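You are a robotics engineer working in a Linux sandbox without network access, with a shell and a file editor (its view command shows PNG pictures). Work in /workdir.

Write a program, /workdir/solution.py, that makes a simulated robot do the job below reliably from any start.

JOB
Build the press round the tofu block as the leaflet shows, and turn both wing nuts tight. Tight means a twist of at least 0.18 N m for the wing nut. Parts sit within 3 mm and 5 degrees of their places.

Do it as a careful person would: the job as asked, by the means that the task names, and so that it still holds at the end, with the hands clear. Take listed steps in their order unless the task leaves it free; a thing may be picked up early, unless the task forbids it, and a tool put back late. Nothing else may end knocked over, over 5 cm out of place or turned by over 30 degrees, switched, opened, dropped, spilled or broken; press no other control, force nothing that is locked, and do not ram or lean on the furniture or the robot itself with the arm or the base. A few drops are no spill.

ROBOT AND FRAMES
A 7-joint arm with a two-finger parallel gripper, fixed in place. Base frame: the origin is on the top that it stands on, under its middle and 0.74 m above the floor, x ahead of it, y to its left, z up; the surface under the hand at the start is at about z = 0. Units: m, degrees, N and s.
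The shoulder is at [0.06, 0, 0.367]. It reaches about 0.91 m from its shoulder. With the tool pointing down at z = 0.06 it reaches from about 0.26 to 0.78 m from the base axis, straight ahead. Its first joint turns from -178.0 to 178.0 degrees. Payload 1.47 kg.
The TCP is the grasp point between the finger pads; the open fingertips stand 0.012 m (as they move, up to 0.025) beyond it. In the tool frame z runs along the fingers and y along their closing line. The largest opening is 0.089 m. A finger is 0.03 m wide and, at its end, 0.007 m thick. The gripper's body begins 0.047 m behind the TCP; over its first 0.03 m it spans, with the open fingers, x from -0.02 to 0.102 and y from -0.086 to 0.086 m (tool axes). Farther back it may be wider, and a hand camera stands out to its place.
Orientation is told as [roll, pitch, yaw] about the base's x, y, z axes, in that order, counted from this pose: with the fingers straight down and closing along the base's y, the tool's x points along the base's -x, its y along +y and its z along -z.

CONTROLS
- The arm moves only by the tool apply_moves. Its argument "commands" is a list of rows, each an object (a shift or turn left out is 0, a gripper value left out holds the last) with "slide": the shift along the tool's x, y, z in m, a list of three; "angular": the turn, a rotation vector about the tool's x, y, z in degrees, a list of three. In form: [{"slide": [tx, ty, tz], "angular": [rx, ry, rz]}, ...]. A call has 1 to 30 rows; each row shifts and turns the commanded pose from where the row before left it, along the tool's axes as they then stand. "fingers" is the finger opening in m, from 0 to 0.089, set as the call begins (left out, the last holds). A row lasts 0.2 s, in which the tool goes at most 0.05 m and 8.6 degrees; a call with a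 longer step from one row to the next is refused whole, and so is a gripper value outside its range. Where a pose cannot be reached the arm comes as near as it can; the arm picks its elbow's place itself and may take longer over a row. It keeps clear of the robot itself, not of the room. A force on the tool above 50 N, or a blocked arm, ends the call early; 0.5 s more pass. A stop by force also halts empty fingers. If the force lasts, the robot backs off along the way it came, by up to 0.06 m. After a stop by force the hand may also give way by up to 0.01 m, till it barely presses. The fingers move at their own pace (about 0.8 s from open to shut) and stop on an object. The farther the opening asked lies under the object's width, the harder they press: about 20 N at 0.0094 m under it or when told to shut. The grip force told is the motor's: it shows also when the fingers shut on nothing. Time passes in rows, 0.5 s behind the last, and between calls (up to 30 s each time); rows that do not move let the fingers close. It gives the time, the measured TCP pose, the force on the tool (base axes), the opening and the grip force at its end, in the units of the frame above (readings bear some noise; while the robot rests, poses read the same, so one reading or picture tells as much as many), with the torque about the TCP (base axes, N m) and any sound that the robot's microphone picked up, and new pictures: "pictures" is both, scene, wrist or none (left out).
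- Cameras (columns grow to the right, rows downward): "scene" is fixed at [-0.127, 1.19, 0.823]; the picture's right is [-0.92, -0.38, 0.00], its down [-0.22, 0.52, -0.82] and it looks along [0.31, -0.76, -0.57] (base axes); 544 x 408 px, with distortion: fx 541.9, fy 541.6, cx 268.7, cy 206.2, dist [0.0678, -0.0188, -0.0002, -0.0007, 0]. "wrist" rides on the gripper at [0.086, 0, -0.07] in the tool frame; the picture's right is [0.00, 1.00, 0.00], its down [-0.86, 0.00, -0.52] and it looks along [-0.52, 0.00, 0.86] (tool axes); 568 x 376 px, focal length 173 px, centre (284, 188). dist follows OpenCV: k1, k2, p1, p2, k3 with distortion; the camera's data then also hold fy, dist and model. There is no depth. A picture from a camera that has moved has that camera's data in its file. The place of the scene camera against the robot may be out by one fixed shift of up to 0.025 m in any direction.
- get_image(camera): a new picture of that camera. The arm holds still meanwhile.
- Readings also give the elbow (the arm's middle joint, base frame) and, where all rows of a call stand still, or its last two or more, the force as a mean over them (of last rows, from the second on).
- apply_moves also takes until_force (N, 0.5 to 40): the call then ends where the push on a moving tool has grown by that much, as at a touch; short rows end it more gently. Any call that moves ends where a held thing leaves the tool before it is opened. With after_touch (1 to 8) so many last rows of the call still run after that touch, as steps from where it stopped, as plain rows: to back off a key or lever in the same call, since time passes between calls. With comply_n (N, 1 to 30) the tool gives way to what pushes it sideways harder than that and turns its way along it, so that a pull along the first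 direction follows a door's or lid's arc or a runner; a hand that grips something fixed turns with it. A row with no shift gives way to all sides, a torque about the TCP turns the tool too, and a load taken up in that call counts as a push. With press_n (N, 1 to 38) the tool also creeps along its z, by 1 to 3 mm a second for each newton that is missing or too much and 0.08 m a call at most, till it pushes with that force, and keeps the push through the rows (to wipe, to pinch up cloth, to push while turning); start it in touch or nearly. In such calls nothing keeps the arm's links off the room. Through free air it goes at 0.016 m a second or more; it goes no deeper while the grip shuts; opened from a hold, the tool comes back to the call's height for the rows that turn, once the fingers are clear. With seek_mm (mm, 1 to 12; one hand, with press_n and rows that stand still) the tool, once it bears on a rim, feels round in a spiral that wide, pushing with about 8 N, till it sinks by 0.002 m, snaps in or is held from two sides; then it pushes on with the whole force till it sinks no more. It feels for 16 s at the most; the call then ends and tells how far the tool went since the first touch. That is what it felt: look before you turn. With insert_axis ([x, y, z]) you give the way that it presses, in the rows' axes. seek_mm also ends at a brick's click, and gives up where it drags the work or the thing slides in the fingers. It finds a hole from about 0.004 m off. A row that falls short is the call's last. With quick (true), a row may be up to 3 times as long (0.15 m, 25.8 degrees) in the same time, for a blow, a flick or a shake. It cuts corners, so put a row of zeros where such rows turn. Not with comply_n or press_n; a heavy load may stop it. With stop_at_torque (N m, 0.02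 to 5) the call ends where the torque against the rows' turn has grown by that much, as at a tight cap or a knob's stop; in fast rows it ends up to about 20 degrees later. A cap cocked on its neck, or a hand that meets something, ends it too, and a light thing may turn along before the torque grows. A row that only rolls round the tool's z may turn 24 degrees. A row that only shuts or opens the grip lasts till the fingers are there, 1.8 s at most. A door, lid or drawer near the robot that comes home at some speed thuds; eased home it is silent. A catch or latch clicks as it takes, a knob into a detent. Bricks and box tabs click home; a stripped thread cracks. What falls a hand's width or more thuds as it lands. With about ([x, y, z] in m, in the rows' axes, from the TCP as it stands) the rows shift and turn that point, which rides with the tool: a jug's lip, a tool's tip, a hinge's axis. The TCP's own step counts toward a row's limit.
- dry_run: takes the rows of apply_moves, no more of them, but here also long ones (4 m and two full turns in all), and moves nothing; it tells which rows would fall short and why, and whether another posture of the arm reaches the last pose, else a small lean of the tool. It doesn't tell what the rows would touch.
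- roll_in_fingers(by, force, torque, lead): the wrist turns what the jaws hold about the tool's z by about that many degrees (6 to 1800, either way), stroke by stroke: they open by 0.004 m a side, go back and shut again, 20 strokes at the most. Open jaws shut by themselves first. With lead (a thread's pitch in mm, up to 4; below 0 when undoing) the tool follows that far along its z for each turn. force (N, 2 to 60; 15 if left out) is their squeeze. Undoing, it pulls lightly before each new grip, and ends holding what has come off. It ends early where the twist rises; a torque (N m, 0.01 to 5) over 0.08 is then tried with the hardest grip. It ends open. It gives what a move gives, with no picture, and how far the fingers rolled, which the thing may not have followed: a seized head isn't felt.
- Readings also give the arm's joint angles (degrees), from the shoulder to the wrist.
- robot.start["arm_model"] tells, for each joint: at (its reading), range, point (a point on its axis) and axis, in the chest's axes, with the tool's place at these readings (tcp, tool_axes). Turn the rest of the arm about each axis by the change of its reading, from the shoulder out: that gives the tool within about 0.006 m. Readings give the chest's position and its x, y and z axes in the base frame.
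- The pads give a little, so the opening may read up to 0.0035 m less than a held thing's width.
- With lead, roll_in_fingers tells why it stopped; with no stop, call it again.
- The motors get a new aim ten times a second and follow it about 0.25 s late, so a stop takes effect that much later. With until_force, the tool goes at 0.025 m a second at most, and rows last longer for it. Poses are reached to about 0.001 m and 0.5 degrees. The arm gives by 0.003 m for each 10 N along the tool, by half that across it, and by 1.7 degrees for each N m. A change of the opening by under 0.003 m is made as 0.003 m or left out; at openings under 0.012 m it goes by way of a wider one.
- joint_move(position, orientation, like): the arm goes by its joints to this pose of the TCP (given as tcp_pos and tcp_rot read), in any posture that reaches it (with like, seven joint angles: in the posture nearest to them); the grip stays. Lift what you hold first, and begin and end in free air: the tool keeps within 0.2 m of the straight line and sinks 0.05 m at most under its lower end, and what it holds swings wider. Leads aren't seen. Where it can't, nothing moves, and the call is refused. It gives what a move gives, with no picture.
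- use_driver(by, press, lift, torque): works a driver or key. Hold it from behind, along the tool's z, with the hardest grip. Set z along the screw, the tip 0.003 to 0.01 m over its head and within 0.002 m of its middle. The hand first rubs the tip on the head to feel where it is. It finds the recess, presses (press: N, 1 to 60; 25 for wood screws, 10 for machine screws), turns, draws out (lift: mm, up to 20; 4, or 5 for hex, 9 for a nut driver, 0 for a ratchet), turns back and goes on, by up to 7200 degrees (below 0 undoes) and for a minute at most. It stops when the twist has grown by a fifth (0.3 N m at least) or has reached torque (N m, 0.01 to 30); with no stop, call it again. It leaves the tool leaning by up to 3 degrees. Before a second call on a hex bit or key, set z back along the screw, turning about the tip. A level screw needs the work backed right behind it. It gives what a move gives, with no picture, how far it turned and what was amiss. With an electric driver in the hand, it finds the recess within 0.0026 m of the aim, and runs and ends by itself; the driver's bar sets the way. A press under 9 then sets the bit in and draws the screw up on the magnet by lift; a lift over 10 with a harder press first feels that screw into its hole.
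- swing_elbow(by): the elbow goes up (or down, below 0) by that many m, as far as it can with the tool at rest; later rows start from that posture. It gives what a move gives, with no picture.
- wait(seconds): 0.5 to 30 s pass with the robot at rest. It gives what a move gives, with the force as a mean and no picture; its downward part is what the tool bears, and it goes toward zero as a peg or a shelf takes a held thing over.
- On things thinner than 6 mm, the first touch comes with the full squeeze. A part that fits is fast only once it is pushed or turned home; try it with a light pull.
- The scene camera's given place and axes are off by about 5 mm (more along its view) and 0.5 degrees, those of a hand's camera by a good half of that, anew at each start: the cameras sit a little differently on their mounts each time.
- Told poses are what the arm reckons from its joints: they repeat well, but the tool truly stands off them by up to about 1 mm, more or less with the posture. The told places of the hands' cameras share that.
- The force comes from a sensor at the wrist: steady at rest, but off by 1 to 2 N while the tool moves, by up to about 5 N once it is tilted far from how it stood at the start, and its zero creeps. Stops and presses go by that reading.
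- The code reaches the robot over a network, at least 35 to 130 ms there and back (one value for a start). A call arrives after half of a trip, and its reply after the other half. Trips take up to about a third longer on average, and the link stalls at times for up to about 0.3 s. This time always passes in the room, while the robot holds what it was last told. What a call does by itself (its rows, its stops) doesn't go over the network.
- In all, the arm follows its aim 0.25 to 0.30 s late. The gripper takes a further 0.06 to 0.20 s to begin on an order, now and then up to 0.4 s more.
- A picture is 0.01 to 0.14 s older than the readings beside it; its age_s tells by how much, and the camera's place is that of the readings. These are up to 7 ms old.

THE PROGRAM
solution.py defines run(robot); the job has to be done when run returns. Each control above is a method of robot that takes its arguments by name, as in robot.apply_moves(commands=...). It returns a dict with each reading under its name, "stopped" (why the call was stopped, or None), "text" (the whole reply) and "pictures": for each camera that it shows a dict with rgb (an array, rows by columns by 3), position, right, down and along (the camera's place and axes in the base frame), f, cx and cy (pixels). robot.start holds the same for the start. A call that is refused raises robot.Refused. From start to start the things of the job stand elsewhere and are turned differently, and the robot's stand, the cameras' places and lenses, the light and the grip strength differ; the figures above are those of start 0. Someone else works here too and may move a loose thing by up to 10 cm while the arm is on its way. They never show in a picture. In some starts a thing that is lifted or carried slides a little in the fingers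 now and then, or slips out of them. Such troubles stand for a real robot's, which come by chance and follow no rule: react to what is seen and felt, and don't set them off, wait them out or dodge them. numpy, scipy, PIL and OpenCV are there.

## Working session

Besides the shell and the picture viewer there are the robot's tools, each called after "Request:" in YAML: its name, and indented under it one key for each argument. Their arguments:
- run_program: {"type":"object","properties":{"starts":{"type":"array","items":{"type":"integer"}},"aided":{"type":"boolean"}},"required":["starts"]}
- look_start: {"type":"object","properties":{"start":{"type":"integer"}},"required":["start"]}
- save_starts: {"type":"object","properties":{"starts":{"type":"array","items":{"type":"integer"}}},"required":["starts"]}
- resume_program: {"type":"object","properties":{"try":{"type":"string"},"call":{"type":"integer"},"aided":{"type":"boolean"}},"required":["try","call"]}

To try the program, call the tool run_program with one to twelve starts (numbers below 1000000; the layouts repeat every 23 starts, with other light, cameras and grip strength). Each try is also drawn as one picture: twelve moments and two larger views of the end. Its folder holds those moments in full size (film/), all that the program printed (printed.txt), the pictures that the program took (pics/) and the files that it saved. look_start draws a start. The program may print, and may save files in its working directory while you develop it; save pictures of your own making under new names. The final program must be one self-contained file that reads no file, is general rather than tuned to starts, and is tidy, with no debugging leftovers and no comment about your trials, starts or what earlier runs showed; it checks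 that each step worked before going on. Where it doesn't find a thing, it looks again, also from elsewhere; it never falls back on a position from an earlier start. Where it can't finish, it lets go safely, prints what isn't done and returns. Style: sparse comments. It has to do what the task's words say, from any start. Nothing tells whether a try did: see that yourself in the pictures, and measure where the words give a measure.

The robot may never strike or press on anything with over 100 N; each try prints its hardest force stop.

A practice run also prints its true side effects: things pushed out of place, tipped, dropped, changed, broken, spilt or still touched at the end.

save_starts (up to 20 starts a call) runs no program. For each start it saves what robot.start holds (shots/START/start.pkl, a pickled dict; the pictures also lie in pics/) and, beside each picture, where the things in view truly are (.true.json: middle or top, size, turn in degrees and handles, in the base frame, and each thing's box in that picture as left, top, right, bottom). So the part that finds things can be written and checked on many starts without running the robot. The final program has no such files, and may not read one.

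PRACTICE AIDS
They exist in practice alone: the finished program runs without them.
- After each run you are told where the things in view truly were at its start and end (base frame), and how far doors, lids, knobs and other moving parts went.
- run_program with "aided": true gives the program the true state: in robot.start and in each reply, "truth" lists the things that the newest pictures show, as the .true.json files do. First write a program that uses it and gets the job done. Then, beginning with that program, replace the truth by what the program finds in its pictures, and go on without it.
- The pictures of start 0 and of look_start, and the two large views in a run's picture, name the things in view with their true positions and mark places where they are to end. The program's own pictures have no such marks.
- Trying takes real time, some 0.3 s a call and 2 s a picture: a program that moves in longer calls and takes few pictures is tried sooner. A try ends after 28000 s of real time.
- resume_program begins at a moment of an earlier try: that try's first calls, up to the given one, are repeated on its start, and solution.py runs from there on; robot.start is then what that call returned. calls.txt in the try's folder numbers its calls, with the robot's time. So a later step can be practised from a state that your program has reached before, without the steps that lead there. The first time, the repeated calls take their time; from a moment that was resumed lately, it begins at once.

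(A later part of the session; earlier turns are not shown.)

View /workdir/tmp/a.png

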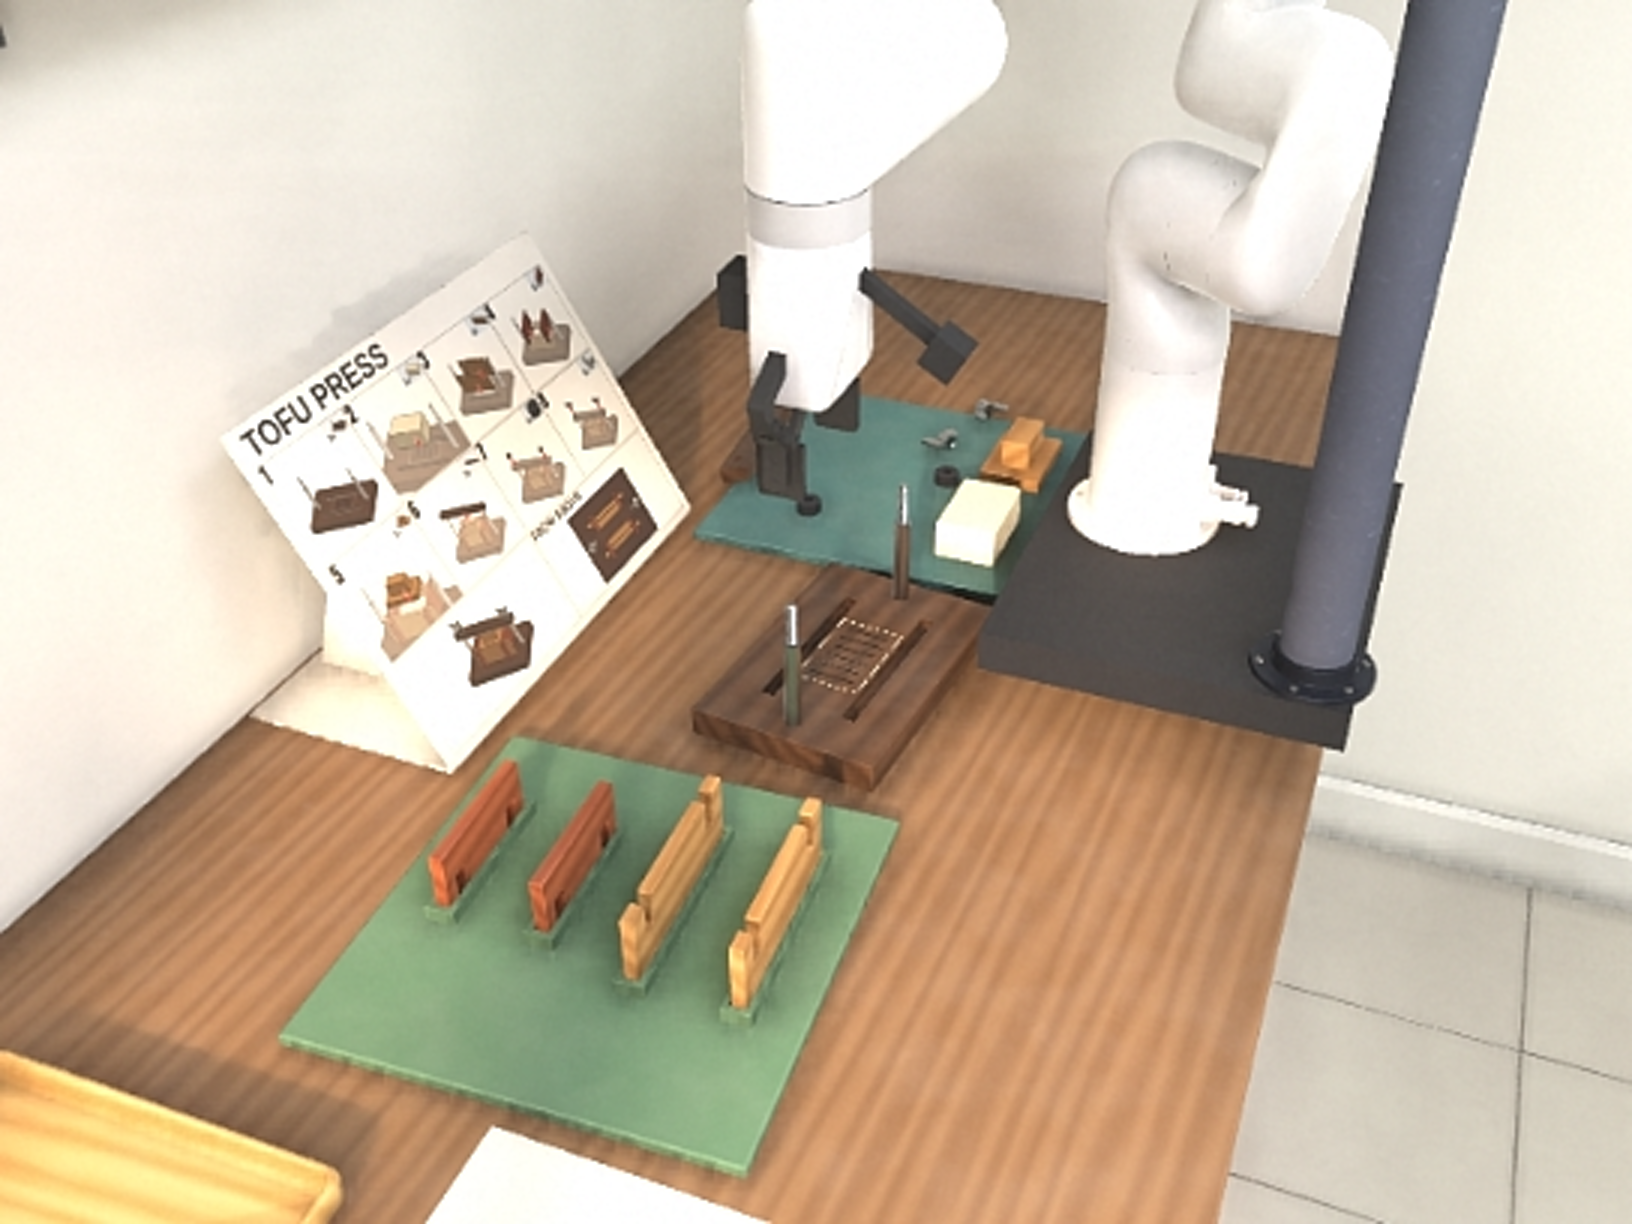

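View /workdir/tmp/b.png

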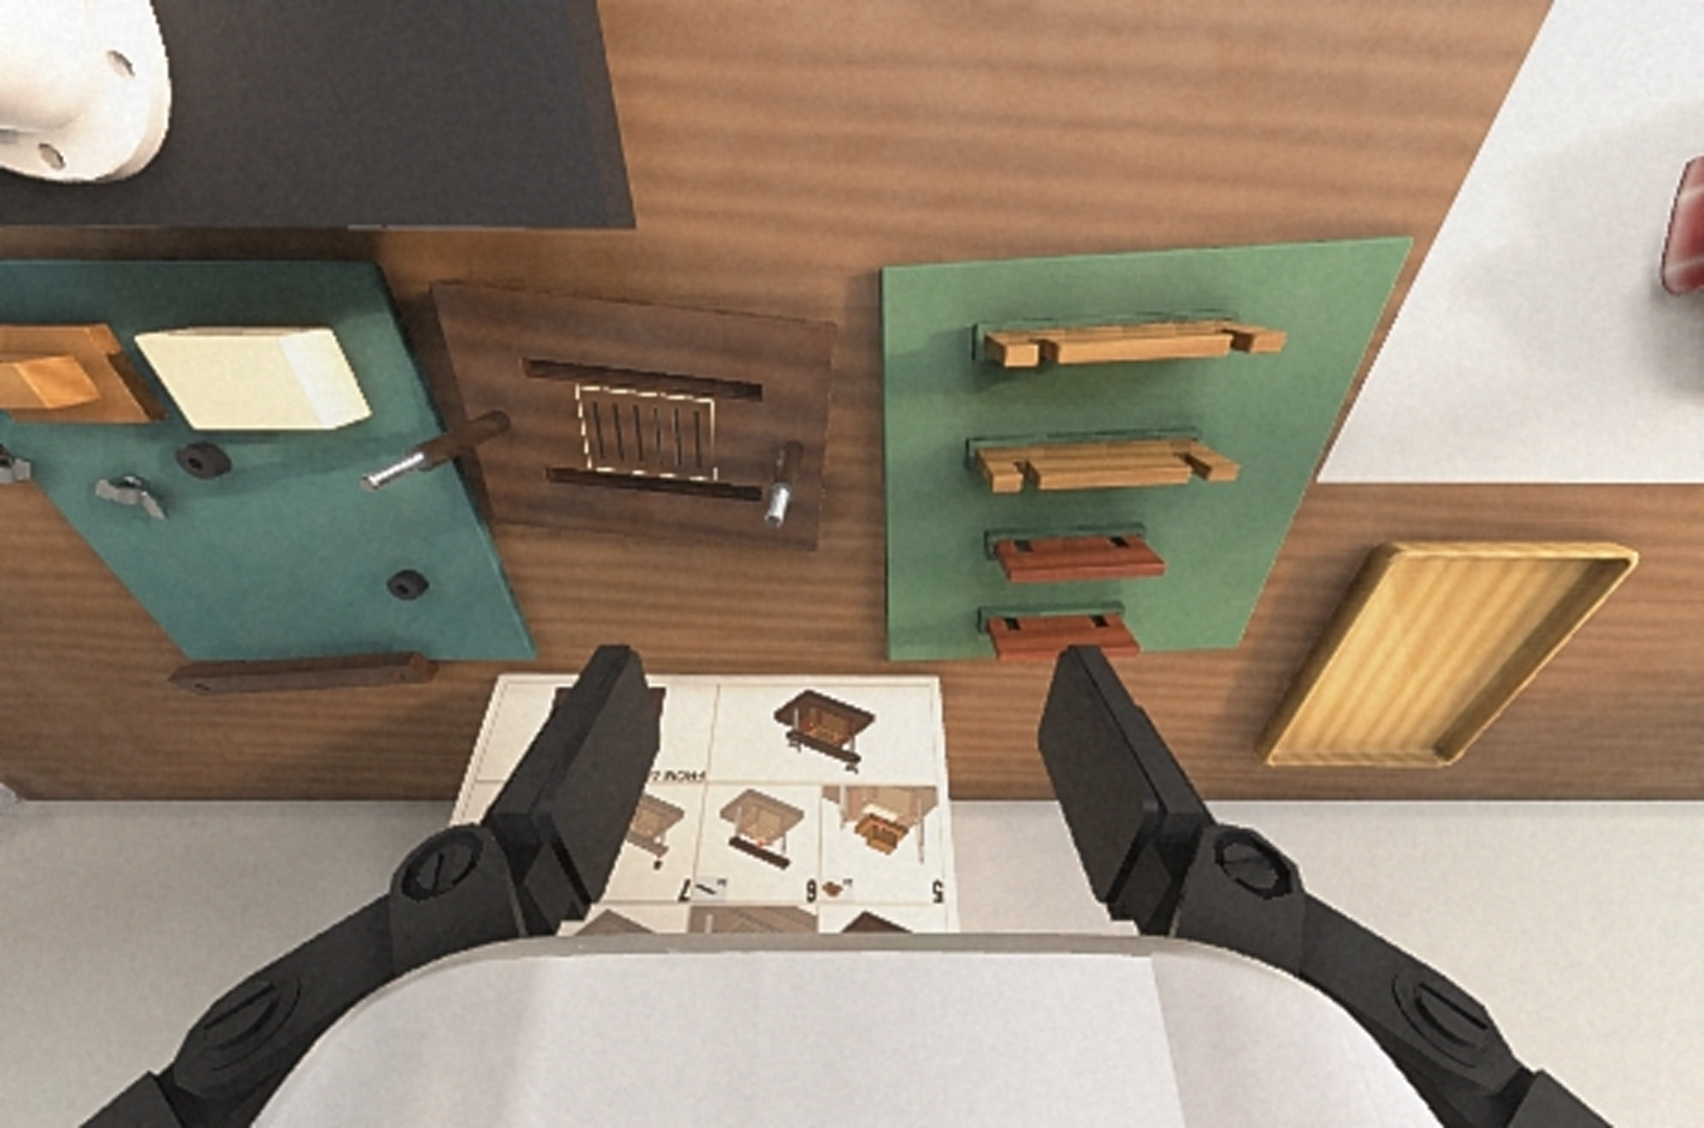

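```bash
cd /workdir; cat > tmp/layouts.py <<'E'
import json,pickle,numpy as np
def things(s):
    seen={}
    for c in ['scene','wrist']:
        for t in json.load(open(f'/workdir/shots/{s}/pics/000_{c}.true.json'))['things']:
            seen[(t['name'],tuple(t['centre']))]=t
    return [seen[k] for k in sorted(seen)]
if __name__=='__main__':
    names=set()
    for s in range(23):
        for t in things(s): names.add((t['name'],tuple(t['size'])))
    print(sorted(names))
    for n in ['tofu press base','tofu block','press lid','press bar','black collar','wing nut','long mould side','short mould side']:
        print(n)
        for s in range(23):
            print('  ',s,' | '.join(f"{t['centre'][0]:.2f},{t['centre'][1]:.2f},{t['centre'][2]:.3f} r{np.hypot(t['centre'][0]-.06,t['centre'][1]):.2f} y{t['yaw']:.0f} t{t['tilt']}" for t in things(s) if t['name']==n))
E
python3 tmp/layouts.py
python3 -c "
import cv2,numpy as np
ims=[cv2.imread(f'shots/{s}/pics/000_scene.png') for s in range(23)]
for i,im in enumerate(ims): cv2.putText(im,str(i),(5,25),0,1,(0,0,255),2)
ims.append(ims[0]*0)
for k in range(2):
    cv2.imwrite(f'tmp/m{k}.png',np.vstack([np.hstack(ims[k*12+r*3:k*12+r*3+3]) for r in range(4)]))
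"
```

```text
[('black collar', (0.024, 0.024, 0.012)), ('green board', (0.32, 0.32, 0.022)), ('long mould side', (0.15, 0.01, 0.062)), ('press bar', (0.236, 0.03, 0.016)), ('press lid', (0.092, 0.06, 0.04)), ('short mould side', (0.11, 0.01, 0.054)), ('teal board', (0.32, 0.32, 0.01)), ('tofu block', (0.088, 0.056, 0.036)), ('tofu press base', (0.24, 0.16, 0.14)), ('tofu press leaflet', (0.42, 0.193, 0.265)), ('wing nut', (0.042, 0.018, 0.022))]
tofu press base
   0 0.25,0.18,0.070 r0.27 y84 t0
   1 0.34,0.23,0.070 r0.36 y-92 t0
   2 0.52,0.02,0.070 r0.46 y-135 t0
   3 0.29,0.32,0.070 r0.40 y-93 t0
   4 0.32,0.29,0.070 r0.39 y-12 t0
   5 0.29,-0.32,0.070 r0.39 y178 t0
   6 0.31,0.29,0.070 r0.38 y-18 t0
   7 0.34,-0.22,0.070 r0.35 y-90 t0
   8 0.35,0.28,0.070 r0.40 y-91 t0
   9 0.28,0.30,0.070 r0.37 y-106 t0
   10 0.34,0.17,0.070 r0.32 y-172 t0
   11 0.34,0.28,0.070 r0.39 y-83 t0
   12 0.30,0.33,0.070 r0.41 y-89 t0
   13 0.33,0.30,0.070 r0.40 y-87 t0
   14 0.41,-0.01,0.070 r0.35 y-130 t0
   15 0.34,-0.32,0.070 r0.42 y179 t0
   16 0.30,0.29,0.070 r0.37 y-88 t0
   17 0.30,0.25,0.070 r0.35 y-88 t0
   18 0.34,0.28,0.070 r0.40 y-88 t0
   19 0.46,0.06,0.070 r0.40 y-148 t0
   20 0.37,0.29,0.070 r0.42 y-95 t0
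   21 0.32,0.24,0.070 r0.36 y-6 t0
   22 0.49,0.04,0.070 r0.43 y-136 t0
tofu block
   0 0.22,-0.06,0.028 r0.17 y-90 t0
   1 0.20,0.00,0.028 r0.14 y-94 t0
   2 0.26,-0.03,0.028 r0.21 y27 t0
   3 0.24,0.13,0.028 r0.22 y-156 t0
   4 0.21,0.07,0.028 r0.17 y-91 t0
   5 -0.01,-0.25,0.028 r0.26 y-8 t0
   6 0.23,0.06,0.028 r0.18 y-104 t0
   7 0.19,-0.42,0.028 r0.44 y18 t0
   8 0.21,0.04,0.028 r0.16 y-89 t0
   9 0.23,0.09,0.028 r0.19 y175 t0
   10 0.24,-0.05,0.028 r0.18 y123 t0
   11 0.24,0.06,0.028 r0.19 y129 t0
   12 0.21,0.10,0.028 r0.18 y-89 t0
   13 0.20,0.03,0.028 r0.14 y-90 t0
   14 0.17,-0.17,0.028 r0.20 y152 t0
   15 0.11,-0.22,0.028 r0.22 y179 t0
   16 0.25,0.02,0.028 r0.19 y42 t0
   17 0.20,-0.01,0.028 r0.14 y-90 t0
   18 0.21,0.05,0.028 r0.16 y-92 t0
   19 0.27,-0.07,0.028 r0.22 y39 t0
   20 0.20,0.04,0.028 r0.15 y-89 t0
   21 0.24,-0.27,0.024 r0.32 y-172 t12
   22 0.27,-0.02,0.028 r0.21 y29 t0
press lid
   0 0.22,-0.20,0.030 r0.25 y-90 t0
   1 0.19,-0.14,0.030 r0.20 y-94 t0
   2 0.12,-0.19,0.030 r0.20 y-102 t0
   3 0.22,-0.02,0.030 r0.16 y-92 t0
   4 0.21,-0.08,0.030 r0.17 y-91 t0
   5 -0.18,-0.24,0.030 r0.34 y26 t0
   6 0.22,-0.10,0.030 r0.19 y-90 t0
   7 0.21,-0.55,0.030 r0.57 y-35 t0
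   8 0.26,-0.21,0.028 r0.29 y-51 t9
   9 0.21,-0.12,0.030 r0.19 y-87 t0
   10 0.21,-0.25,0.030 r0.30 y-16 t0
   11 0.22,-0.09,0.030 r0.18 y-80 t0
   12 0.23,-0.08,0.030 r0.19 y34 t0
   13 0.23,-0.13,0.030 r0.21 y-8 t0
   14 0.02,-0.29,0.030 r0.29 y-133 t0
   15 -0.09,-0.24,0.030 r0.28 y-163 t0
   16 0.24,-0.11,0.030 r0.21 y100 t0
   17 0.23,-0.24,0.030 r0.29 y-47 t0
   18 0.23,-0.12,0.030 r0.21 y0 t0
   19 0.10,-0.23,0.030 r0.23 y28 t0
   20 0.22,-0.13,0.030 r0.21 y-127 t0
   21 0.25,-0.11,0.030 r0.22 y-95 t0
   22 0.20,-0.12,0.030 r0.18 y-110 t0
press bar
   0 0.48,-0.18,0.015 r0.46 y96 t16
   1 0.39,-0.09,0.018 r0.34 y-94 t0
   2 0.33,-0.22,0.018 r0.35 y-137 t0
   3 0.48,-0.02,0.016 r0.42 y105 t10
   4 0.46,-0.09,0.018 r0.41 y14 t0
   5 0.02,-0.39,0.018 r0.39 y166 t0
   6 0.41,-0.03,0.018 r0.35 y-90 t0
   7 0.45,-0.55,0.018 r0.67 y16 t5
   8 0.41,-0.03,0.018 r0.35 y-89 t0
   9 0.43,-0.06,0.018 r0.38 y132 t0
   10 0.38,-0.17,0.018 r0.37 y78 t0
   11 0.40,-0.03,0.018 r0.35 y-92 t0
   12 0.40,0.03,0.018 r0.35 y-89 t0
   13 0.44,-0.09,0.018 r0.39 y-67 t0
   14 0.27,-0.39,0.018 r0.44 y131 t0
   15 0.04,-0.49,0.017 r0.49 y69 t4
   16 0.41,-0.03,0.018 r0.35 y-90 t0
   17 0.39,-0.08,0.018 r0.34 y-90 t0
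   18 0.41,-0.12,0.018 r0.36 y64 t0
   19 0.32,-0.25,0.018 r0.36 y-136 t0
   20 0.47,-0.09,0.017 r0.42 y-22 t4
   21 0.42,-0.06,0.018 r0.36 y93 t0
   22 0.32,-0.28,0.018 r0.38 y-166 t0
black collar
   0 0.28,-0.14,0.016 r0.26 y-113 t0 | 0.38,-0.04,0.016 r0.33 y7 t0
   1 0.32,0.07,0.016 r0.27 y144 t0 | 0.44,-0.16,0.016 r0.41 y-163 t0
   2 0.38,-0.09,0.016 r0.34 y144 t0 | 0.41,-0.25,0.011 r0.43 y51 t90
   3 0.29,-0.03,0.016 r0.23 y-22 t0 | 0.34,0.11,0.016 r0.30 y-54 t0
   4 0.27,0.01,0.016 r0.21 y148 t0 | 0.29,0.13,0.016 r0.26 y63 t0
   5 -0.16,-0.31,0.016 r0.38 y-9 t0 | 0.07,-0.28,0.016 r0.28 y-152 t0
   6 0.28,-0.07,0.016 r0.23 y-88 t0 | 0.37,0.06,0.016 r0.32 y171 t0
   7 0.27,-0.69,0.016 r0.73 y-63 t0 | 0.28,-0.40,0.016 r0.46 y-106 t0
   8 0.28,0.09,0.016 r0.23 y-13 t0 | 0.36,0.03,0.016 r0.30 y-16 t0
   9 0.27,-0.06,0.016 r0.22 y9 t0 | 0.37,0.10,0.016 r0.32 y176 t0
   10 0.32,0.02,0.016 r0.26 y110 t0 | 0.49,-0.08,0.006 r0.44 y-91 t0
   11 0.35,0.06,0.016 r0.29 y-40 t0 | 0.45,0.01,0.016 r0.39 y-112 t0
   12 0.27,0.11,0.016 r0.24 y-173 t0 | 0.46,0.06,0.016 r0.40 y22 t0
   13 0.30,0.10,0.016 r0.26 y170 t0 | 0.30,-0.00,0.016 r0.24 y-90 t0
   14 0.14,-0.24,0.016 r0.25 y83 t0 | 0.31,-0.14,0.016 r0.29 y56 t0
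   15 -0.06,-0.46,0.016 r0.47 y-151 t0 | 0.15,-0.39,0.016 r0.40 y-175 t0
   16 0.32,0.10,0.016 r0.28 y-60 t0 | 0.34,-0.03,0.016 r0.28 y-121 t0
   17 0.28,0.07,0.016 r0.23 y132 t0 | 0.50,-0.07,0.006 r0.45 y143 t0
   18 0.27,-0.01,0.016 r0.21 y-92 t0 | 0.28,0.12,0.016 r0.25 y-60 t0
   19 0.32,-0.17,0.016 r0.31 y-42 t0 | 0.39,-0.11,0.016 r0.35 y-118 t0
   20 0.27,-0.01,0.016 r0.21 y47 t0 | 0.36,0.11,0.016 r0.32 y-120 t0
   21 0.26,0.01,0.016 r0.20 y48 t0 | 0.41,-0.26,0.006 r0.44 y-150 t0
   22 0.29,-0.14,0.016 r0.27 y-138 t0 | 0.40,-0.09,0.016 r0.35 y-46 t0
wing nut
   0 0.28,-0.28,0.019 r0.36 y-115 t90 | 0.30,-0.21,0.019 r0.32 y61 t90
   1 0.27,-0.01,0.019 r0.21 y-97 t90 | 0.33,-0.04,0.019 r0.27 y-44 t90
   2 0.16,-0.30,0.009 r0.32 y-84 t101 | 0.26,-0.15,0.019 r0.25 y-72 t90
   3 0.34,-0.16,0.009 r0.32 y-170 t90 | 0.38,-0.04,0.019 r0.32 y-45 t90
   4 0.34,-0.18,0.009 r0.34 y69 t90 | 0.48,-0.00,0.009 r0.42 y-97 t90
   5 -0.20,-0.35,0.009 r0.44 y3 t89 | -0.09,-0.49,0.011 r0.51 y179 t0
   6 0.33,-0.18,0.019 r0.33 y-141 t90 | 0.36,-0.04,0.019 r0.31 y-132 t90
   7 0.30,-0.47,0.019 r0.52 y93 t90 | 0.32,-0.68,0.019 r0.73 y17 t90
   8 0.31,-0.08,0.019 r0.26 y120 t90 | 0.46,-0.08,0.019 r0.41 y-127 t90
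   9 0.31,-0.09,0.021 r0.27 y-87 t0 | 0.41,-0.20,0.019 r0.40 y103 t90
   10 0.27,-0.18,0.019 r0.28 y-150 t90 | 0.45,-0.20,0.019 r0.44 y6 t90
   11 0.32,-0.02,0.019 r0.26 y45 t90 | 0.48,-0.06,0.009 r0.42 y127 t90
   12 0.36,-0.14,0.009 r0.33 y105 t88 | 0.46,-0.06,0.019 r0.41 y126 t90
   13 0.31,-0.04,0.019 r0.25 y11 t90 | 0.33,-0.18,0.019 r0.33 y64 t90
   14 0.08,-0.34,0.019 r0.34 y34 t90 | 0.14,-0.43,0.009 r0.43 y-97 t90
   15 -0.04,-0.39,0.019 r0.40 y-115 t90 | 0.07,-0.32,0.019 r0.32 y-93 t90
   16 0.27,-0.21,0.008 r0.30 y-10 t125 | 0.31,-0.09,0.019 r0.27 y27 t90
   17 0.35,-0.12,0.019 r0.32 y-96 t90 | 0.39,-0.25,0.009 r0.42 y-96 t88
   18 0.31,0.03,0.019 r0.25 y84 t90 | 0.31,-0.07,0.021 r0.26 y-92 t0
   19 0.20,-0.35,0.019 r0.38 y-86 t90 | 0.28,-0.21,0.019 r0.30 y-172 t90
   20 0.26,-0.22,0.009 r0.30 y-112 t90 | 0.38,-0.21,0.009 r0.38 y97 t89
   21 0.33,-0.25,0.009 r0.37 y116 t89 | 0.34,-0.09,0.019 r0.29 y165 t90
   22 0.14,-0.29,0.009 r0.30 y-130 t90 | 0.25,-0.19,0.019 r0.27 y100 t90
long mould side
   0 0.19,0.48,0.041 r0.50 y-87 t0 | 0.27,0.49,0.041 r0.53 y-87 t0
   1 0.19,0.51,0.041 r0.53 y-89 t0 | 0.26,0.51,0.041 r0.55 y-89 t0
   2 0.61,0.34,0.041 r0.65 y-138 t0 | 0.66,0.29,0.041 r0.67 y-138 t0
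   3 0.19,0.62,0.041 r0.64 y-92 t0 | 0.27,0.62,0.041 r0.66 y-92 t0
   4 0.19,0.57,0.041 r0.59 y-89 t0 | 0.27,0.57,0.041 r0.61 y-89 t0
   5 0.57,-0.27,0.041 r0.58 y-180 t0 | 0.57,-0.20,0.041 r0.55 y-180 t0
   6 0.19,0.58,0.041 r0.60 y-92 t0 | 0.27,0.58,0.041 r0.62 y-92 t0
   7 0.20,0.07,0.041 r0.15 y-91 t0 | 0.27,0.07,0.041 r0.22 y-91 t0
   8 0.20,0.56,0.041 r0.58 y-90 t0 | 0.27,0.56,0.041 r0.60 y-90 t0
   9 0.20,0.60,0.041 r0.62 y-90 t0 | 0.27,0.60,0.041 r0.64 y-90 t0
   10 0.20,0.52,0.041 r0.54 y-90 t0 | 0.27,0.52,0.041 r0.56 y-90 t0
   11 0.20,0.57,0.041 r0.59 y-90 t0 | 0.27,0.57,0.041 r0.61 y-90 t0
   12 0.20,0.62,0.041 r0.64 y-90 t0 | 0.27,0.62,0.041 r0.66 y-90 t0
   13 0.20,0.59,0.041 r0.61 y-89 t0 | 0.27,0.59,0.041 r0.63 y-89 t0
   14 0.56,0.29,0.041 r0.58 y-136 t0 | 0.61,0.24,0.041 r0.60 y-136 t0
   15 0.67,-0.27,0.041 r0.67 y-180 t0 | 0.67,-0.20,0.041 r0.64 y-180 t0
   16 0.20,0.57,0.041 r0.59 y-90 t0 | 0.27,0.57,0.041 r0.61 y-90 t0
   17 0.20,0.54,0.041 r0.56 y-89 t0 | 0.27,0.54,0.041 r0.58 y-89 t0
   18 0.19,0.58,0.041 r0.60 y-91 t0 | 0.27,0.58,0.041 r0.62 y-91 t0
   19 0.61,0.33,0.041 r0.65 y-135 t0 | 0.67,0.28,0.041 r0.67 y-135 t0
   20 0.20,0.57,0.041 r0.59 y-90 t0 | 0.27,0.57,0.041 r0.61 y-90 t0
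   21 0.20,0.52,0.041 r0.54 y-90 t0 | 0.27,0.52,0.041 r0.56 y-90 t0
   22 0.61,0.33,0.041 r0.65 y-135 t0 | 0.67,0.28,0.041 r0.67 y-135 t0
short mould side
   0 0.34,0.49,0.037 r0.57 y-87 t0 | 0.42,0.49,0.037 r0.61 y-87 t0
   1 0.34,0.51,0.037 r0.58 y-89 t0 | 0.41,0.52,0.037 r0.62 y-89 t0
   2 0.71,0.23,0.037 r0.69 y-138 t0 | 0.76,0.18,0.037 r0.72 y-138 t0
   3 0.34,0.62,0.037 r0.68 y-92 t0 | 0.42,0.62,0.037 r0.71 y-92 t0
   4 0.34,0.57,0.037 r0.64 y-89 t0 | 0.42,0.58,0.037 r0.68 y-89 t0
   5 0.57,-0.42,0.037 r0.66 y-180 t0 | 0.57,-0.35,0.037 r0.62 y-180 t0
   6 0.34,0.58,0.037 r0.65 y-92 t0 | 0.42,0.58,0.037 r0.68 y-92 t0
   7 0.35,0.07,0.037 r0.29 y-91 t0 | 0.42,0.06,0.037 r0.37 y-91 t0
   8 0.35,0.56,0.037 r0.63 y-90 t0 | 0.42,0.56,0.037 r0.67 y-90 t0
   9 0.35,0.60,0.037 r0.67 y-90 t0 | 0.42,0.60,0.037 r0.70 y-90 t0
   10 0.35,0.52,0.037 r0.59 y-90 t0 | 0.42,0.52,0.037 r0.63 y-90 t0
   11 0.35,0.57,0.037 r0.64 y-90 t0 | 0.42,0.57,0.037 r0.68 y-90 t0
   12 0.35,0.62,0.037 r0.68 y-90 t0 | 0.42,0.62,0.037 r0.72 y-90 t0
   13 0.35,0.59,0.037 r0.66 y-89 t0 | 0.42,0.59,0.037 r0.70 y-89 t0
   14 0.66,0.18,0.037 r0.63 y-136 t0 | 0.72,0.13,0.037 r0.67 y-136 t0
   15 0.67,-0.42,0.037 r0.74 y-180 t0 | 0.67,-0.35,0.037 r0.70 y-180 t0
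   16 0.35,0.57,0.037 r0.64 y-90 t0 | 0.42,0.57,0.037 r0.68 y-90 t0
   17 0.35,0.54,0.037 r0.61 y-89 t0 | 0.42,0.54,0.037 r0.65 y-89 t0
   18 0.34,0.58,0.037 r0.64 y-91 t0 | 0.42,0.58,0.037 r0.68 y-91 t0
   19 0.72,0.23,0.037 r0.70 y-135 t0 | 0.77,0.17,0.037 r0.73 y-135 t0
   20 0.35,0.57,0.037 r0.64 y-90 t0 | 0.42,0.57,0.037 r0.68 y-90 t0
   21 0.35,0.52,0.037 r0.59 y-90 t0 | 0.42,0.52,0.037 r0.63 y-90 t0
   22 0.72,0.23,0.037 r0.70 y-135 t0 | 0.77,0.17,0.037 r0.73 y-135 t0
```

View /workdir/tmp/m0.png

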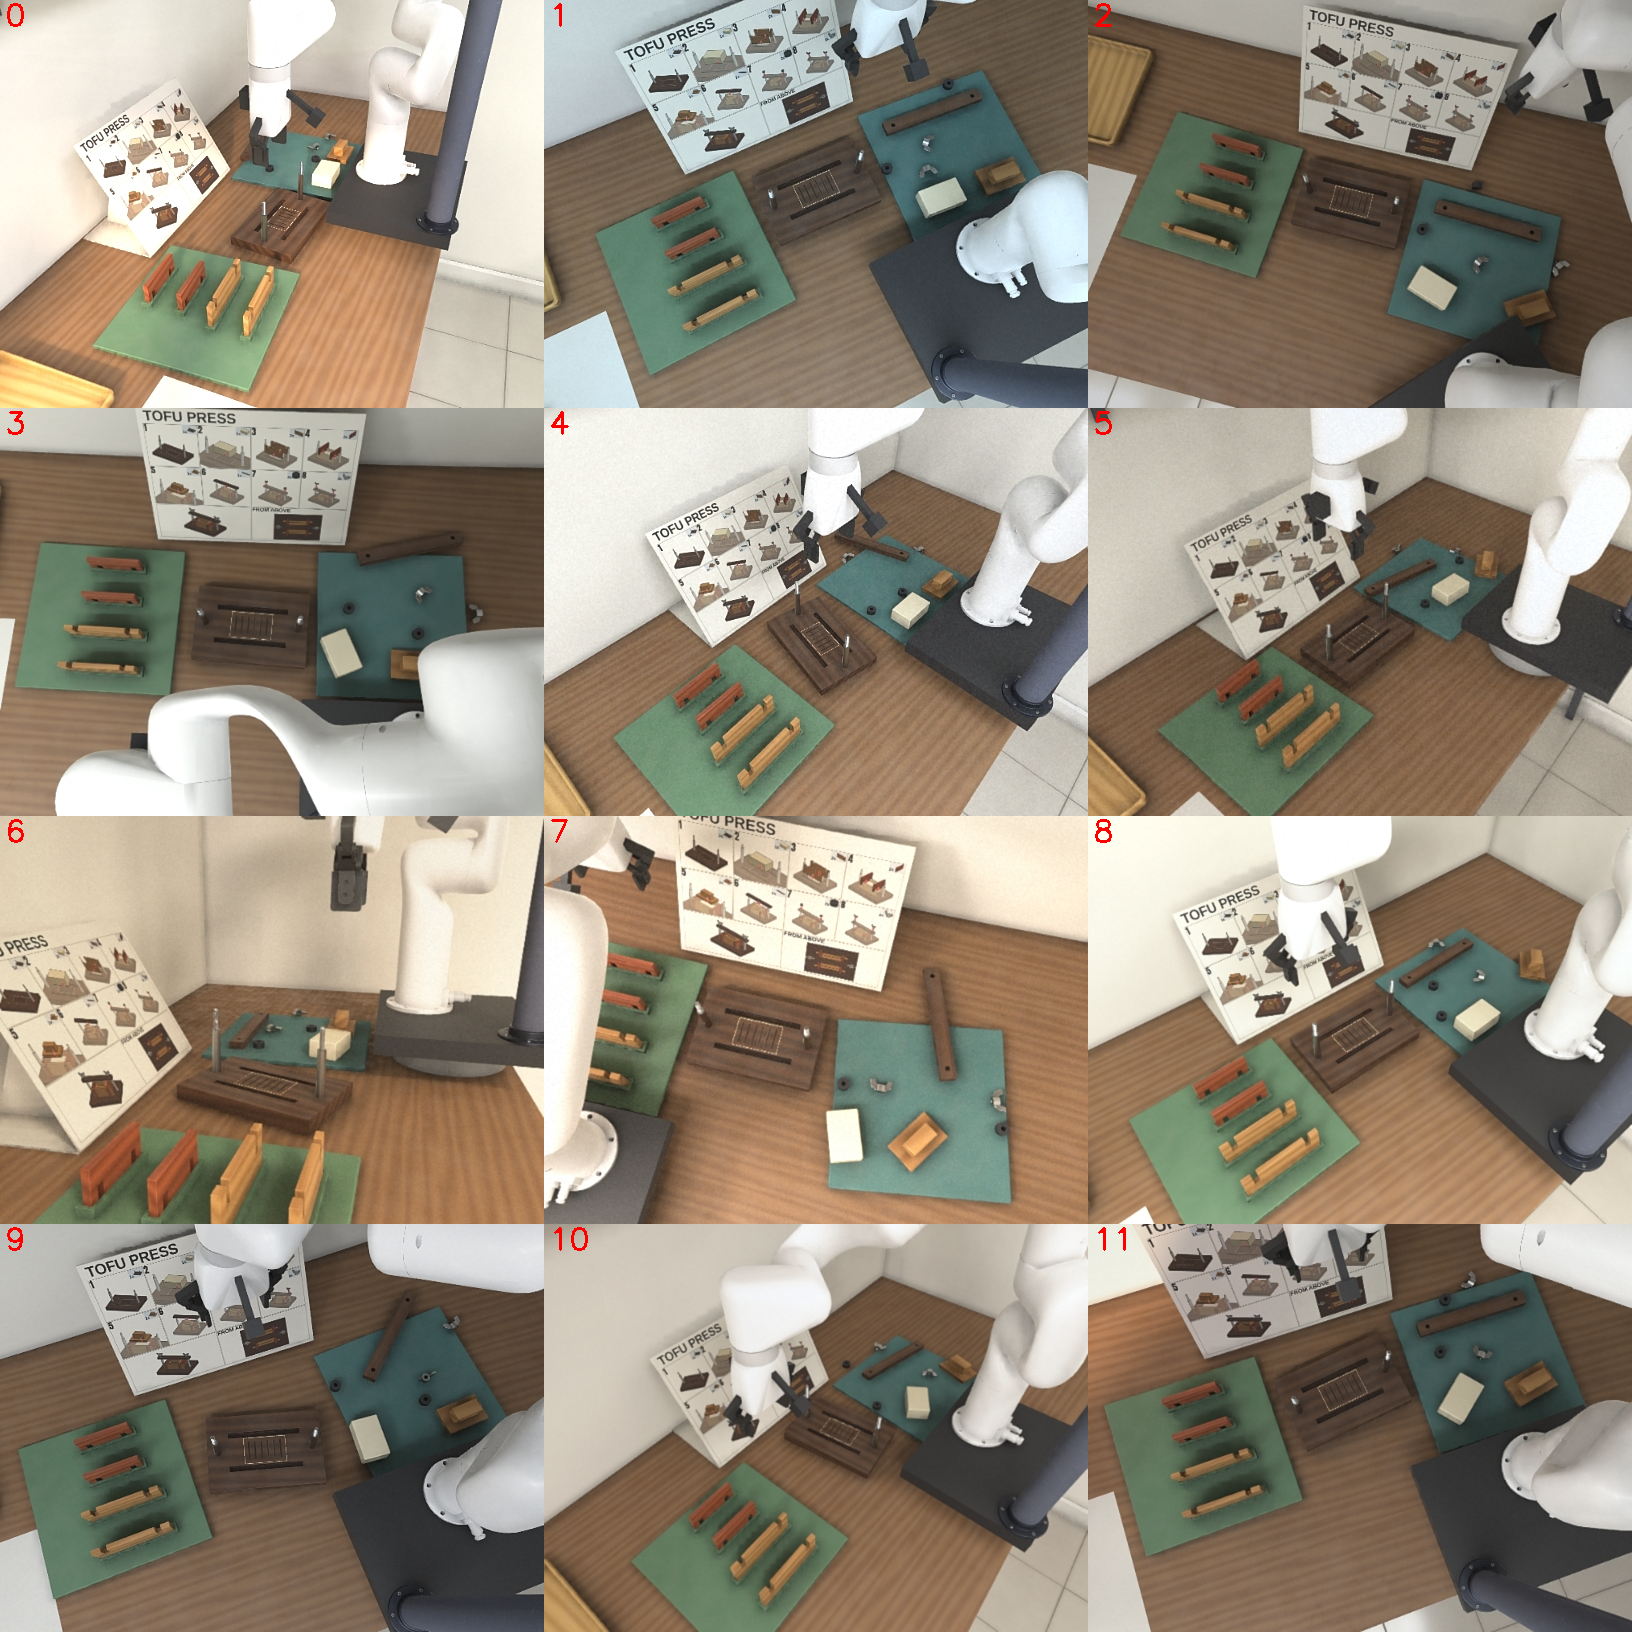

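View /workdir/tmp/m1.png

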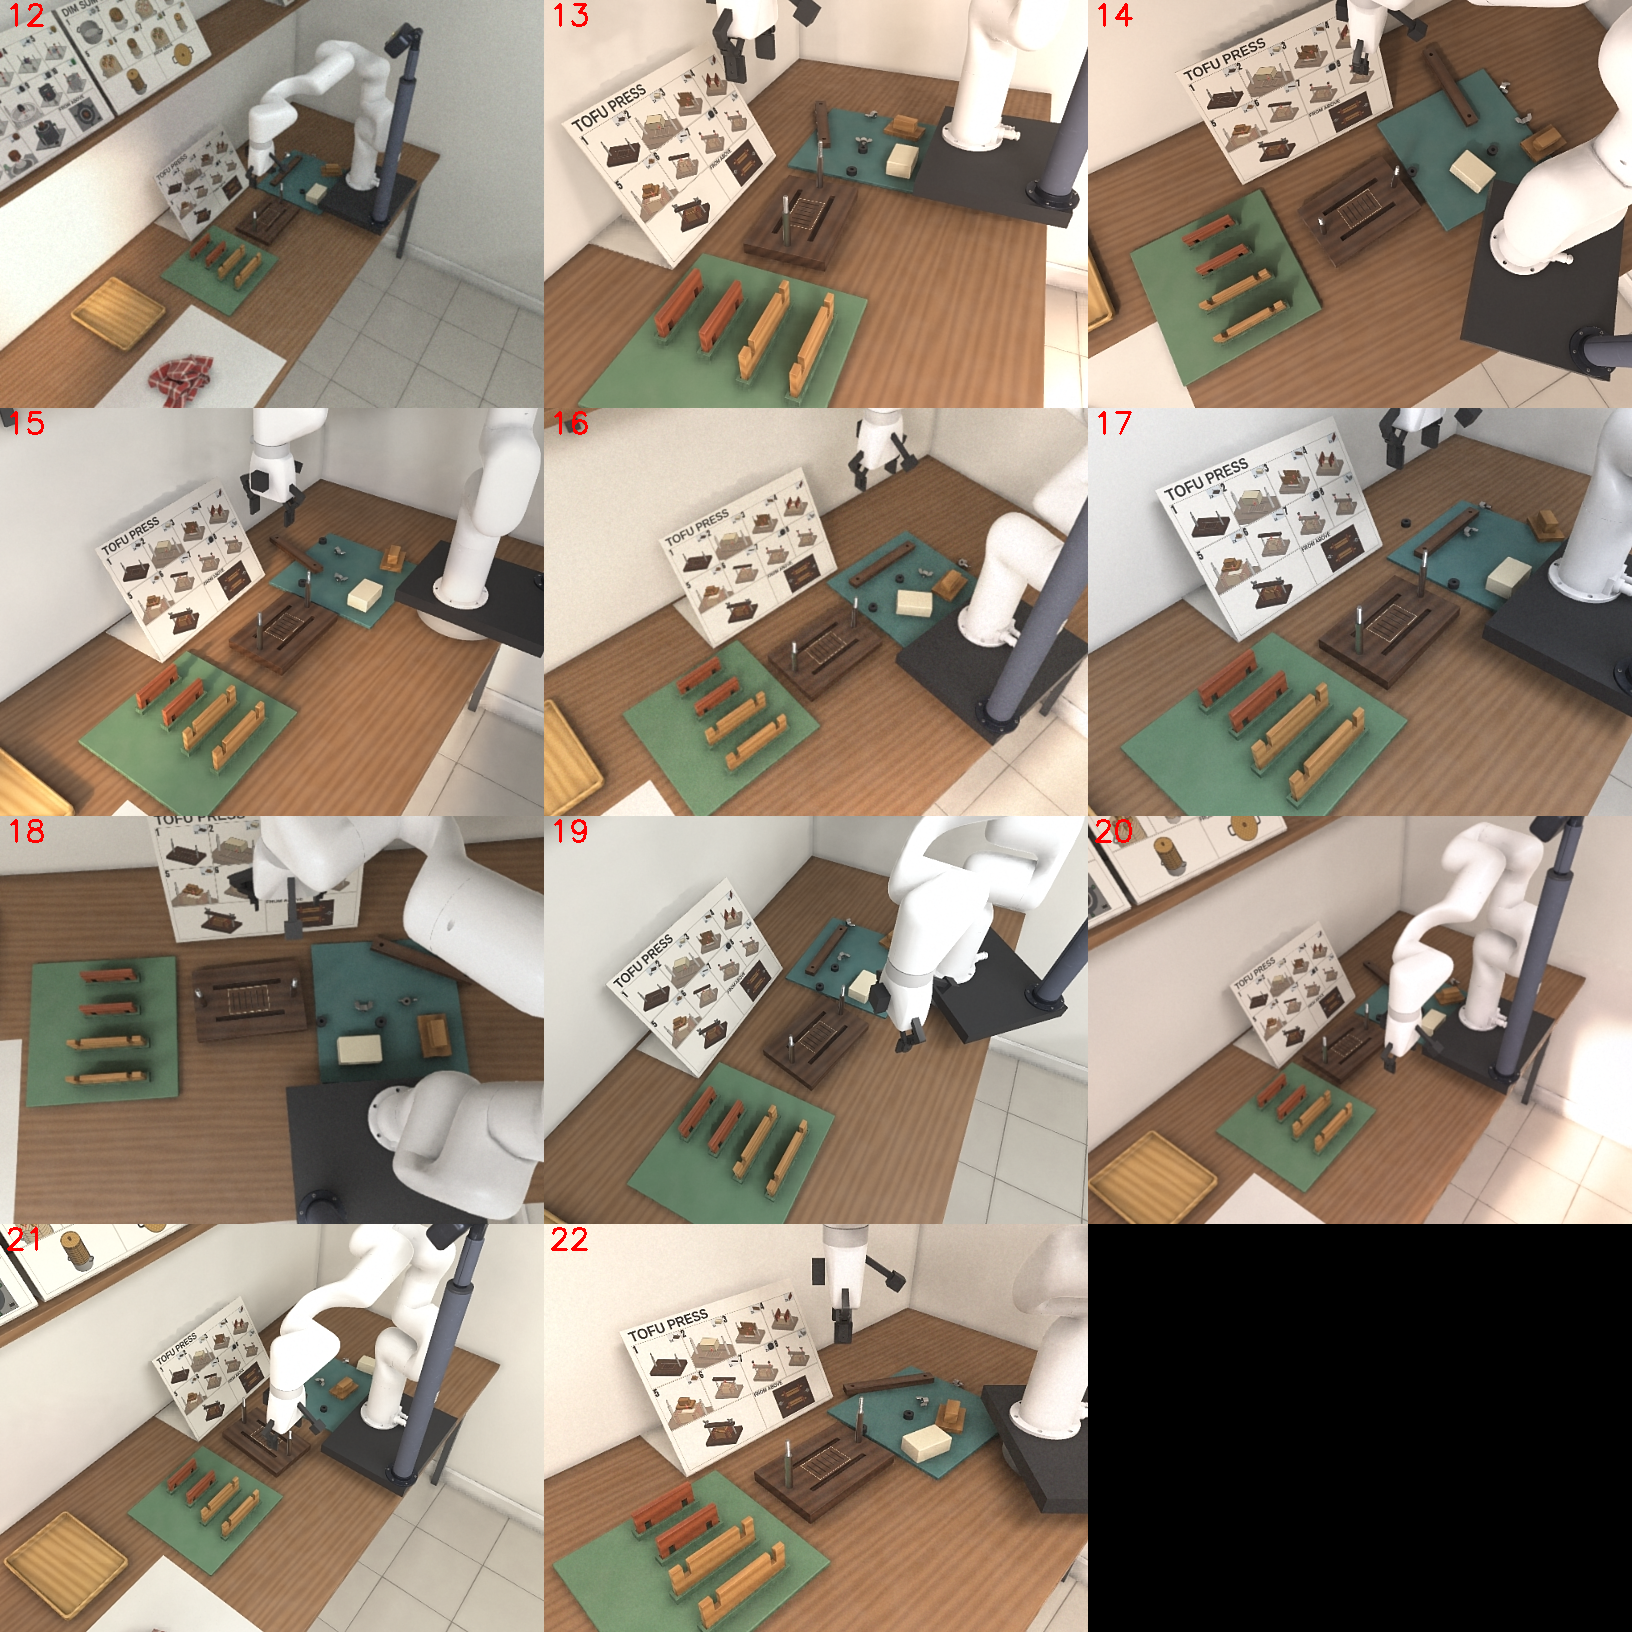

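```bash
mkdir -p /workdir/dev; cd /workdir; cat > dev/lib0.py <<'E'
import numpy as np, cv2, pickle
from scipy.spatial.transform import Rotation as Rot
R0 = np.diag([-1.0, 1.0, -1.0])
def rpy(r=0,p=0,y=0): return Rot.from_euler('xyz',[r,p,y],degrees=True).as_matrix()@R0
def rot(axis,deg):
    a=np.array(axis,float); return Rot.from_rotvec(a/np.linalg.norm(a)*np.radians(deg)).as_matrix()
class A:
    def __init__(s,robot):
        s.robot=robot; s.n=0; s.truth={}; s.take(robot.start)
    def take(s,r):
        s.r=r
        if 'tcp_pos' in r:
            s.p=np.array(r['tcp_pos']); s.R=rpy(*r['tcp_rot']); s.q=np.array(r['joint angles'])
        return r
    def rows(s,p,R,step=0.045,ang=8.0,p0=None,Ra=None):
        p0=s.p if p0 is None else p0; Ra=s.R if Ra is None else Ra
        p=np.array(p,float); rv=Rot.from_matrix(Ra.T@R).as_rotvec()
        n=int(max(1,np.ceil(np.linalg.norm(p-p0)/step),np.ceil(np.degrees(np.linalg.norm(rv))/ang)))
        out=[]
        for i in range(n):
            Ri=Ra@Rot.from_rotvec(rv*i/n).as_matrix()
            out.append({'slide':(Ri.T@(p-p0)/n).tolist(),'angular':np.degrees(rv/n).tolist()})
        return out
    def go(s,p=None,R=None,step=0.045,ang=8.0,**kw):
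        p=s.p if p is None else p; R=s.R if R is None else R
        rows=s.rows(p,R,step,ang)
        while rows:
            r=s.take(s.robot.apply_moves(commands=rows[:30],**kw)); rows=rows[30:]
            if r['stopped']: print('STOPPED',r['stopped']); break
        return r
    def grip(s,w,n=1,**kw): return s.take(s.robot.apply_moves(commands=[{}]*n,fingers=w,**kw))
    def pic(s,name,cam='wrist'):
        r=s.robot.get_image(camera=cam)
        pickle.dump({'r':r,'p':s.p,'R':s.R},open(f'{name}.pkl','wb'))
        return r
    def dry(s,p,R):
        return s.robot.dry_run(commands=s.rows(p,R,0.15,25))
    def say(s,t=''):
        r=s.r; print(t,'p',r['tcp_pos'],r['tcp_rot'],'F',r['ft_force'],'T',r['ft_torque'],'w',r['gripper_width'],r['gripper_force'],'stop',r['stopped'])
def find(r,name):
    t=r['truth']; t=t['things'] if isinstance(t,dict) else t
    return [x for x in t if x['name']==name]
E
cat > dev/e1.py <<'E'
def run(robot):
    a=A(robot)
    print(type(robot.start['truth']), str(robot.start['truth'])[:400])
    r=a.go([0.36,0.30,0.30],rpy(0,-45,0)); print(r['text']); print(r.keys())
    for i,y in enumerate([0.39,0.27,0.15]):
        a.go([0.50,y,0.27],rpy(0,-45,0)); r=a.pic(f'leafA{i}')
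    print(r['text'],r.keys())
    for i,y in enumerate([0.15,0.27,0.39]):
        a.go([0.48,y,0.235],rpy(0,-25,0)); a.pic(f'leafB{i}')
    a.go([0.36,0.232,0.25],rpy(0,0,0)); a.pic('base0')
    a.go([0.40,0.232,0.12],rpy(0,0,0)); a.pic('base1'); a.say()
    a.go([0.40,0.232,0.25],rpy(0,0,0))
    for p,R in [([0.204,0,0.03],rpy(0,0,90)),([0.204,0,0.03],rpy(0,0,-90)),([0.204,0,0.03],rpy(0,0,0)),([0.204,0,0.03],rpy(0,0,170)),([0.8,0,0.03],rpy(0,0,0))]:
        r=a.dry(p,R); print(p,{k:v for k,v in r.items()})
E
cat dev/lib0.py dev/e1.py > solution.py
```

```text
(no output)
```

Request:
run_program:
  starts: [1]
  aided: true

```text
start 1: the program ran to its end; ended at 18 s after 23 calls; force stops 0; side effects: none; picture: runs/003_start1/film.png
truly, at the start (base frame, m): tofu press base middle [0.339, 0.232, 0.07], turned -92.0 degrees; tofu block middle [0.204, 0.001, 0.028], turned -94.0 degrees; long mould side middle [0.189, 0.511, 0.041], turned -89.0 degrees; short mould side middle [0.339, 0.514, 0.037], turned -89.0 degrees; black collar middle [0.316, 0.069, 0.016], turned 144.0 degrees; long mould side middle [0.264, 0.513, 0.041], turned -89.0 degrees; short mould side middle [0.414, 0.515, 0.037], turned -89.0 degrees; black collar middle [0.438, -0.158, 0.016], turned -163.0 degrees; press lid middle [0.193, -0.144, 0.03], turned -94.0 degrees; press bar middle [0.392, -0.088, 0.018], turned -94.0 degrees; wing nut middle [0.271, -0.008, 0.019], turned -97.0 degrees; wing nut middle [0.33, -0.042, 0.019], turned -44.0 degrees; tofu press leaflet middle [0.599, 0.266, 0.133], turned -90.0 degrees; teal board middle [0.293, -0.081, 0.005], turned -94.0 degrees
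truly, at the end (base frame, m): tofu press base middle [0.339, 0.232, 0.07], turned -92.0 degrees; tofu block middle [0.204, 0.001, 0.028], turned -94.0 degrees; long mould side middle [0.189, 0.511, 0.041], turned -89.0 degrees; short mould side middle [0.339, 0.514, 0.037], turned -89.0 degrees; black collar middle [0.316, 0.069, 0.016], turned 144.0 degrees; long mould side middle [0.264, 0.513, 0.041], turned -89.0 degrees; short mould side middle [0.414, 0.515, 0.037], turned -89.0 degrees; black collar middle [0.438, -0.158, 0.016], turned -163.0 degrees; press lid middle [0.193, -0.144, 0.03], turned -94.0 degrees; press bar middle [0.392, -0.088, 0.018], turned -94.0 degrees; wing nut middle [0.271, -0.008, 0.019], turned -97.0 degrees; wing nut middle [0.33, -0.042, 0.019], turned -44.0 degrees; tofu press leaflet middle [0.599, 0.266, 0.133], turned -90.0 degrees; green board middle [0.303, 0.533, 0.011], turned -89.0 degrees; teal board middle [0.293, -0.081, 0.005], turned -94.0 degrees
re; it does with the tool turned by [21.0, -21.0, 0.0] degrees about the base axes)', 'would fall short': 'row 4 (row 4: joint 7 at its end (1 is at the shoulder); short by 0.025 m and 0.0 degrees; no clear posture reaches the last pose from here; it does with the tool turned by [21.0, -21.0, 0.0] degrees about the base axes)', 'truth': [{'name': 'tofu press base', 'centre': [0.339, 0.232, 0.07], 'size': [0.24, 0.16, 0.14], 'yaw': -92.0, 'tilt': 0, 'foot_top_z': [0.0, 0.14]}, {'name': 'tofu block', 'centre': [0.204, 0.001, 0.028], 'size': [0.088, 0.056, 0.036], 'yaw': -94.0, 'tilt': 0, 'foot_top_z': [0.01, 0.046]}, {'name': 'long mould side', 'centre': [0.189, 0.511, 0.041], 'size': [0.15, 0.01, 0.062], 'yaw': -89.0, 'tilt': 0, 'foot_top_z': [0.01, 0.072]}, {'name': 'short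 mould side', 'centre': [0.339, 0.514, 0.037], 'size': [0.11, 0.01, 0.054], 'yaw': -89.0, 'tilt': 0, 'foot_top_z': [0.01, 0.064]}, {'name': 'black collar', 'centre': [0.316, 0.069, 0.016], 'size': [0.024, 0.024, 0.012], 'yaw': 144.0, 'tilt': 0, 'foot_top_z': [0.01, 0.022]}, {'name': 'long mould side', 'centre': [0.264, 0.513, 0.041], 'size': [0.15, 0.01, 0.062], 'yaw': -89.0, 'tilt': 0, 'foot_top_z': [0.01, 0.072]}, {'name': 'short mould side', 'centre': [0.414, 0.515, 0.037], 'size': [0.11, 0.01, 0.054], 'yaw': -89.0, 'tilt': 0, 'foot_top_z': [0.01, 0.064]}, {'name': 'black collar', 'centre': [0.438, -0.158, 0.016], 'size': [0.024, 0.024, 0.012], 'yaw': -163.0, 'tilt': 0, 'foot_top_z': [0.01, 0.022]}, {'name': 'press lid', 'centre': [0.193, -0.144, 0.03], 'size': [0.092, 0.06, 0.04], 'yaw': -94.0, 'tilt': 0, 'foot_top_z': [0.01, 0.05]}, {'name': 'press bar', 'centre': [0.392, -0.088, 0.018], 'size': [0.236, 0.03, 0.016], 'yaw': -94.0, 'tilt': 0, 'foot_top_z': [0.01, 0.026]}, {'name': 'wing nut', 'centre': [0.271, -0.008, 0.019], 'size': [0.042, 0.018, 0.022], 'yaw': -97.0, 'tilt': 90, 'foot_top_z': [0.01, 0.028]}, {'name': 'wing nut', 'centre': [0.33, -0.042, 0.019], 'size': [0.042, 0.018, 0.022], 'yaw': -44.0, 'tilt': 90, 'foot_top_z': [0.01, 0.028]}, {'name': 'tofu press leaflet', 'centre': [0.599, 0.266, 0.133], 'size': [0.42, 0.193, 0.265], 'yaw': -90.0, 'tilt': 0, 'foot_top_z': [0.0, 0.265]}, {'name': 'green board', 'centre': [0.303, 0.533, 0.011], 'size': [0.32, 0.32, 0.022], 'yaw': -89.0, 'tilt': 0, 'foot_top_z': [0.0, 0.022]}, {'name': 'teal board', 'centre': [0.293, -0.081, 0.005], 'size': [0.32, 0.32, 0.01], 'yaw': -94.0, 'tilt': 0, 'foot_top_z': [0.0, 0.01]}], 'pictures': {}}
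```

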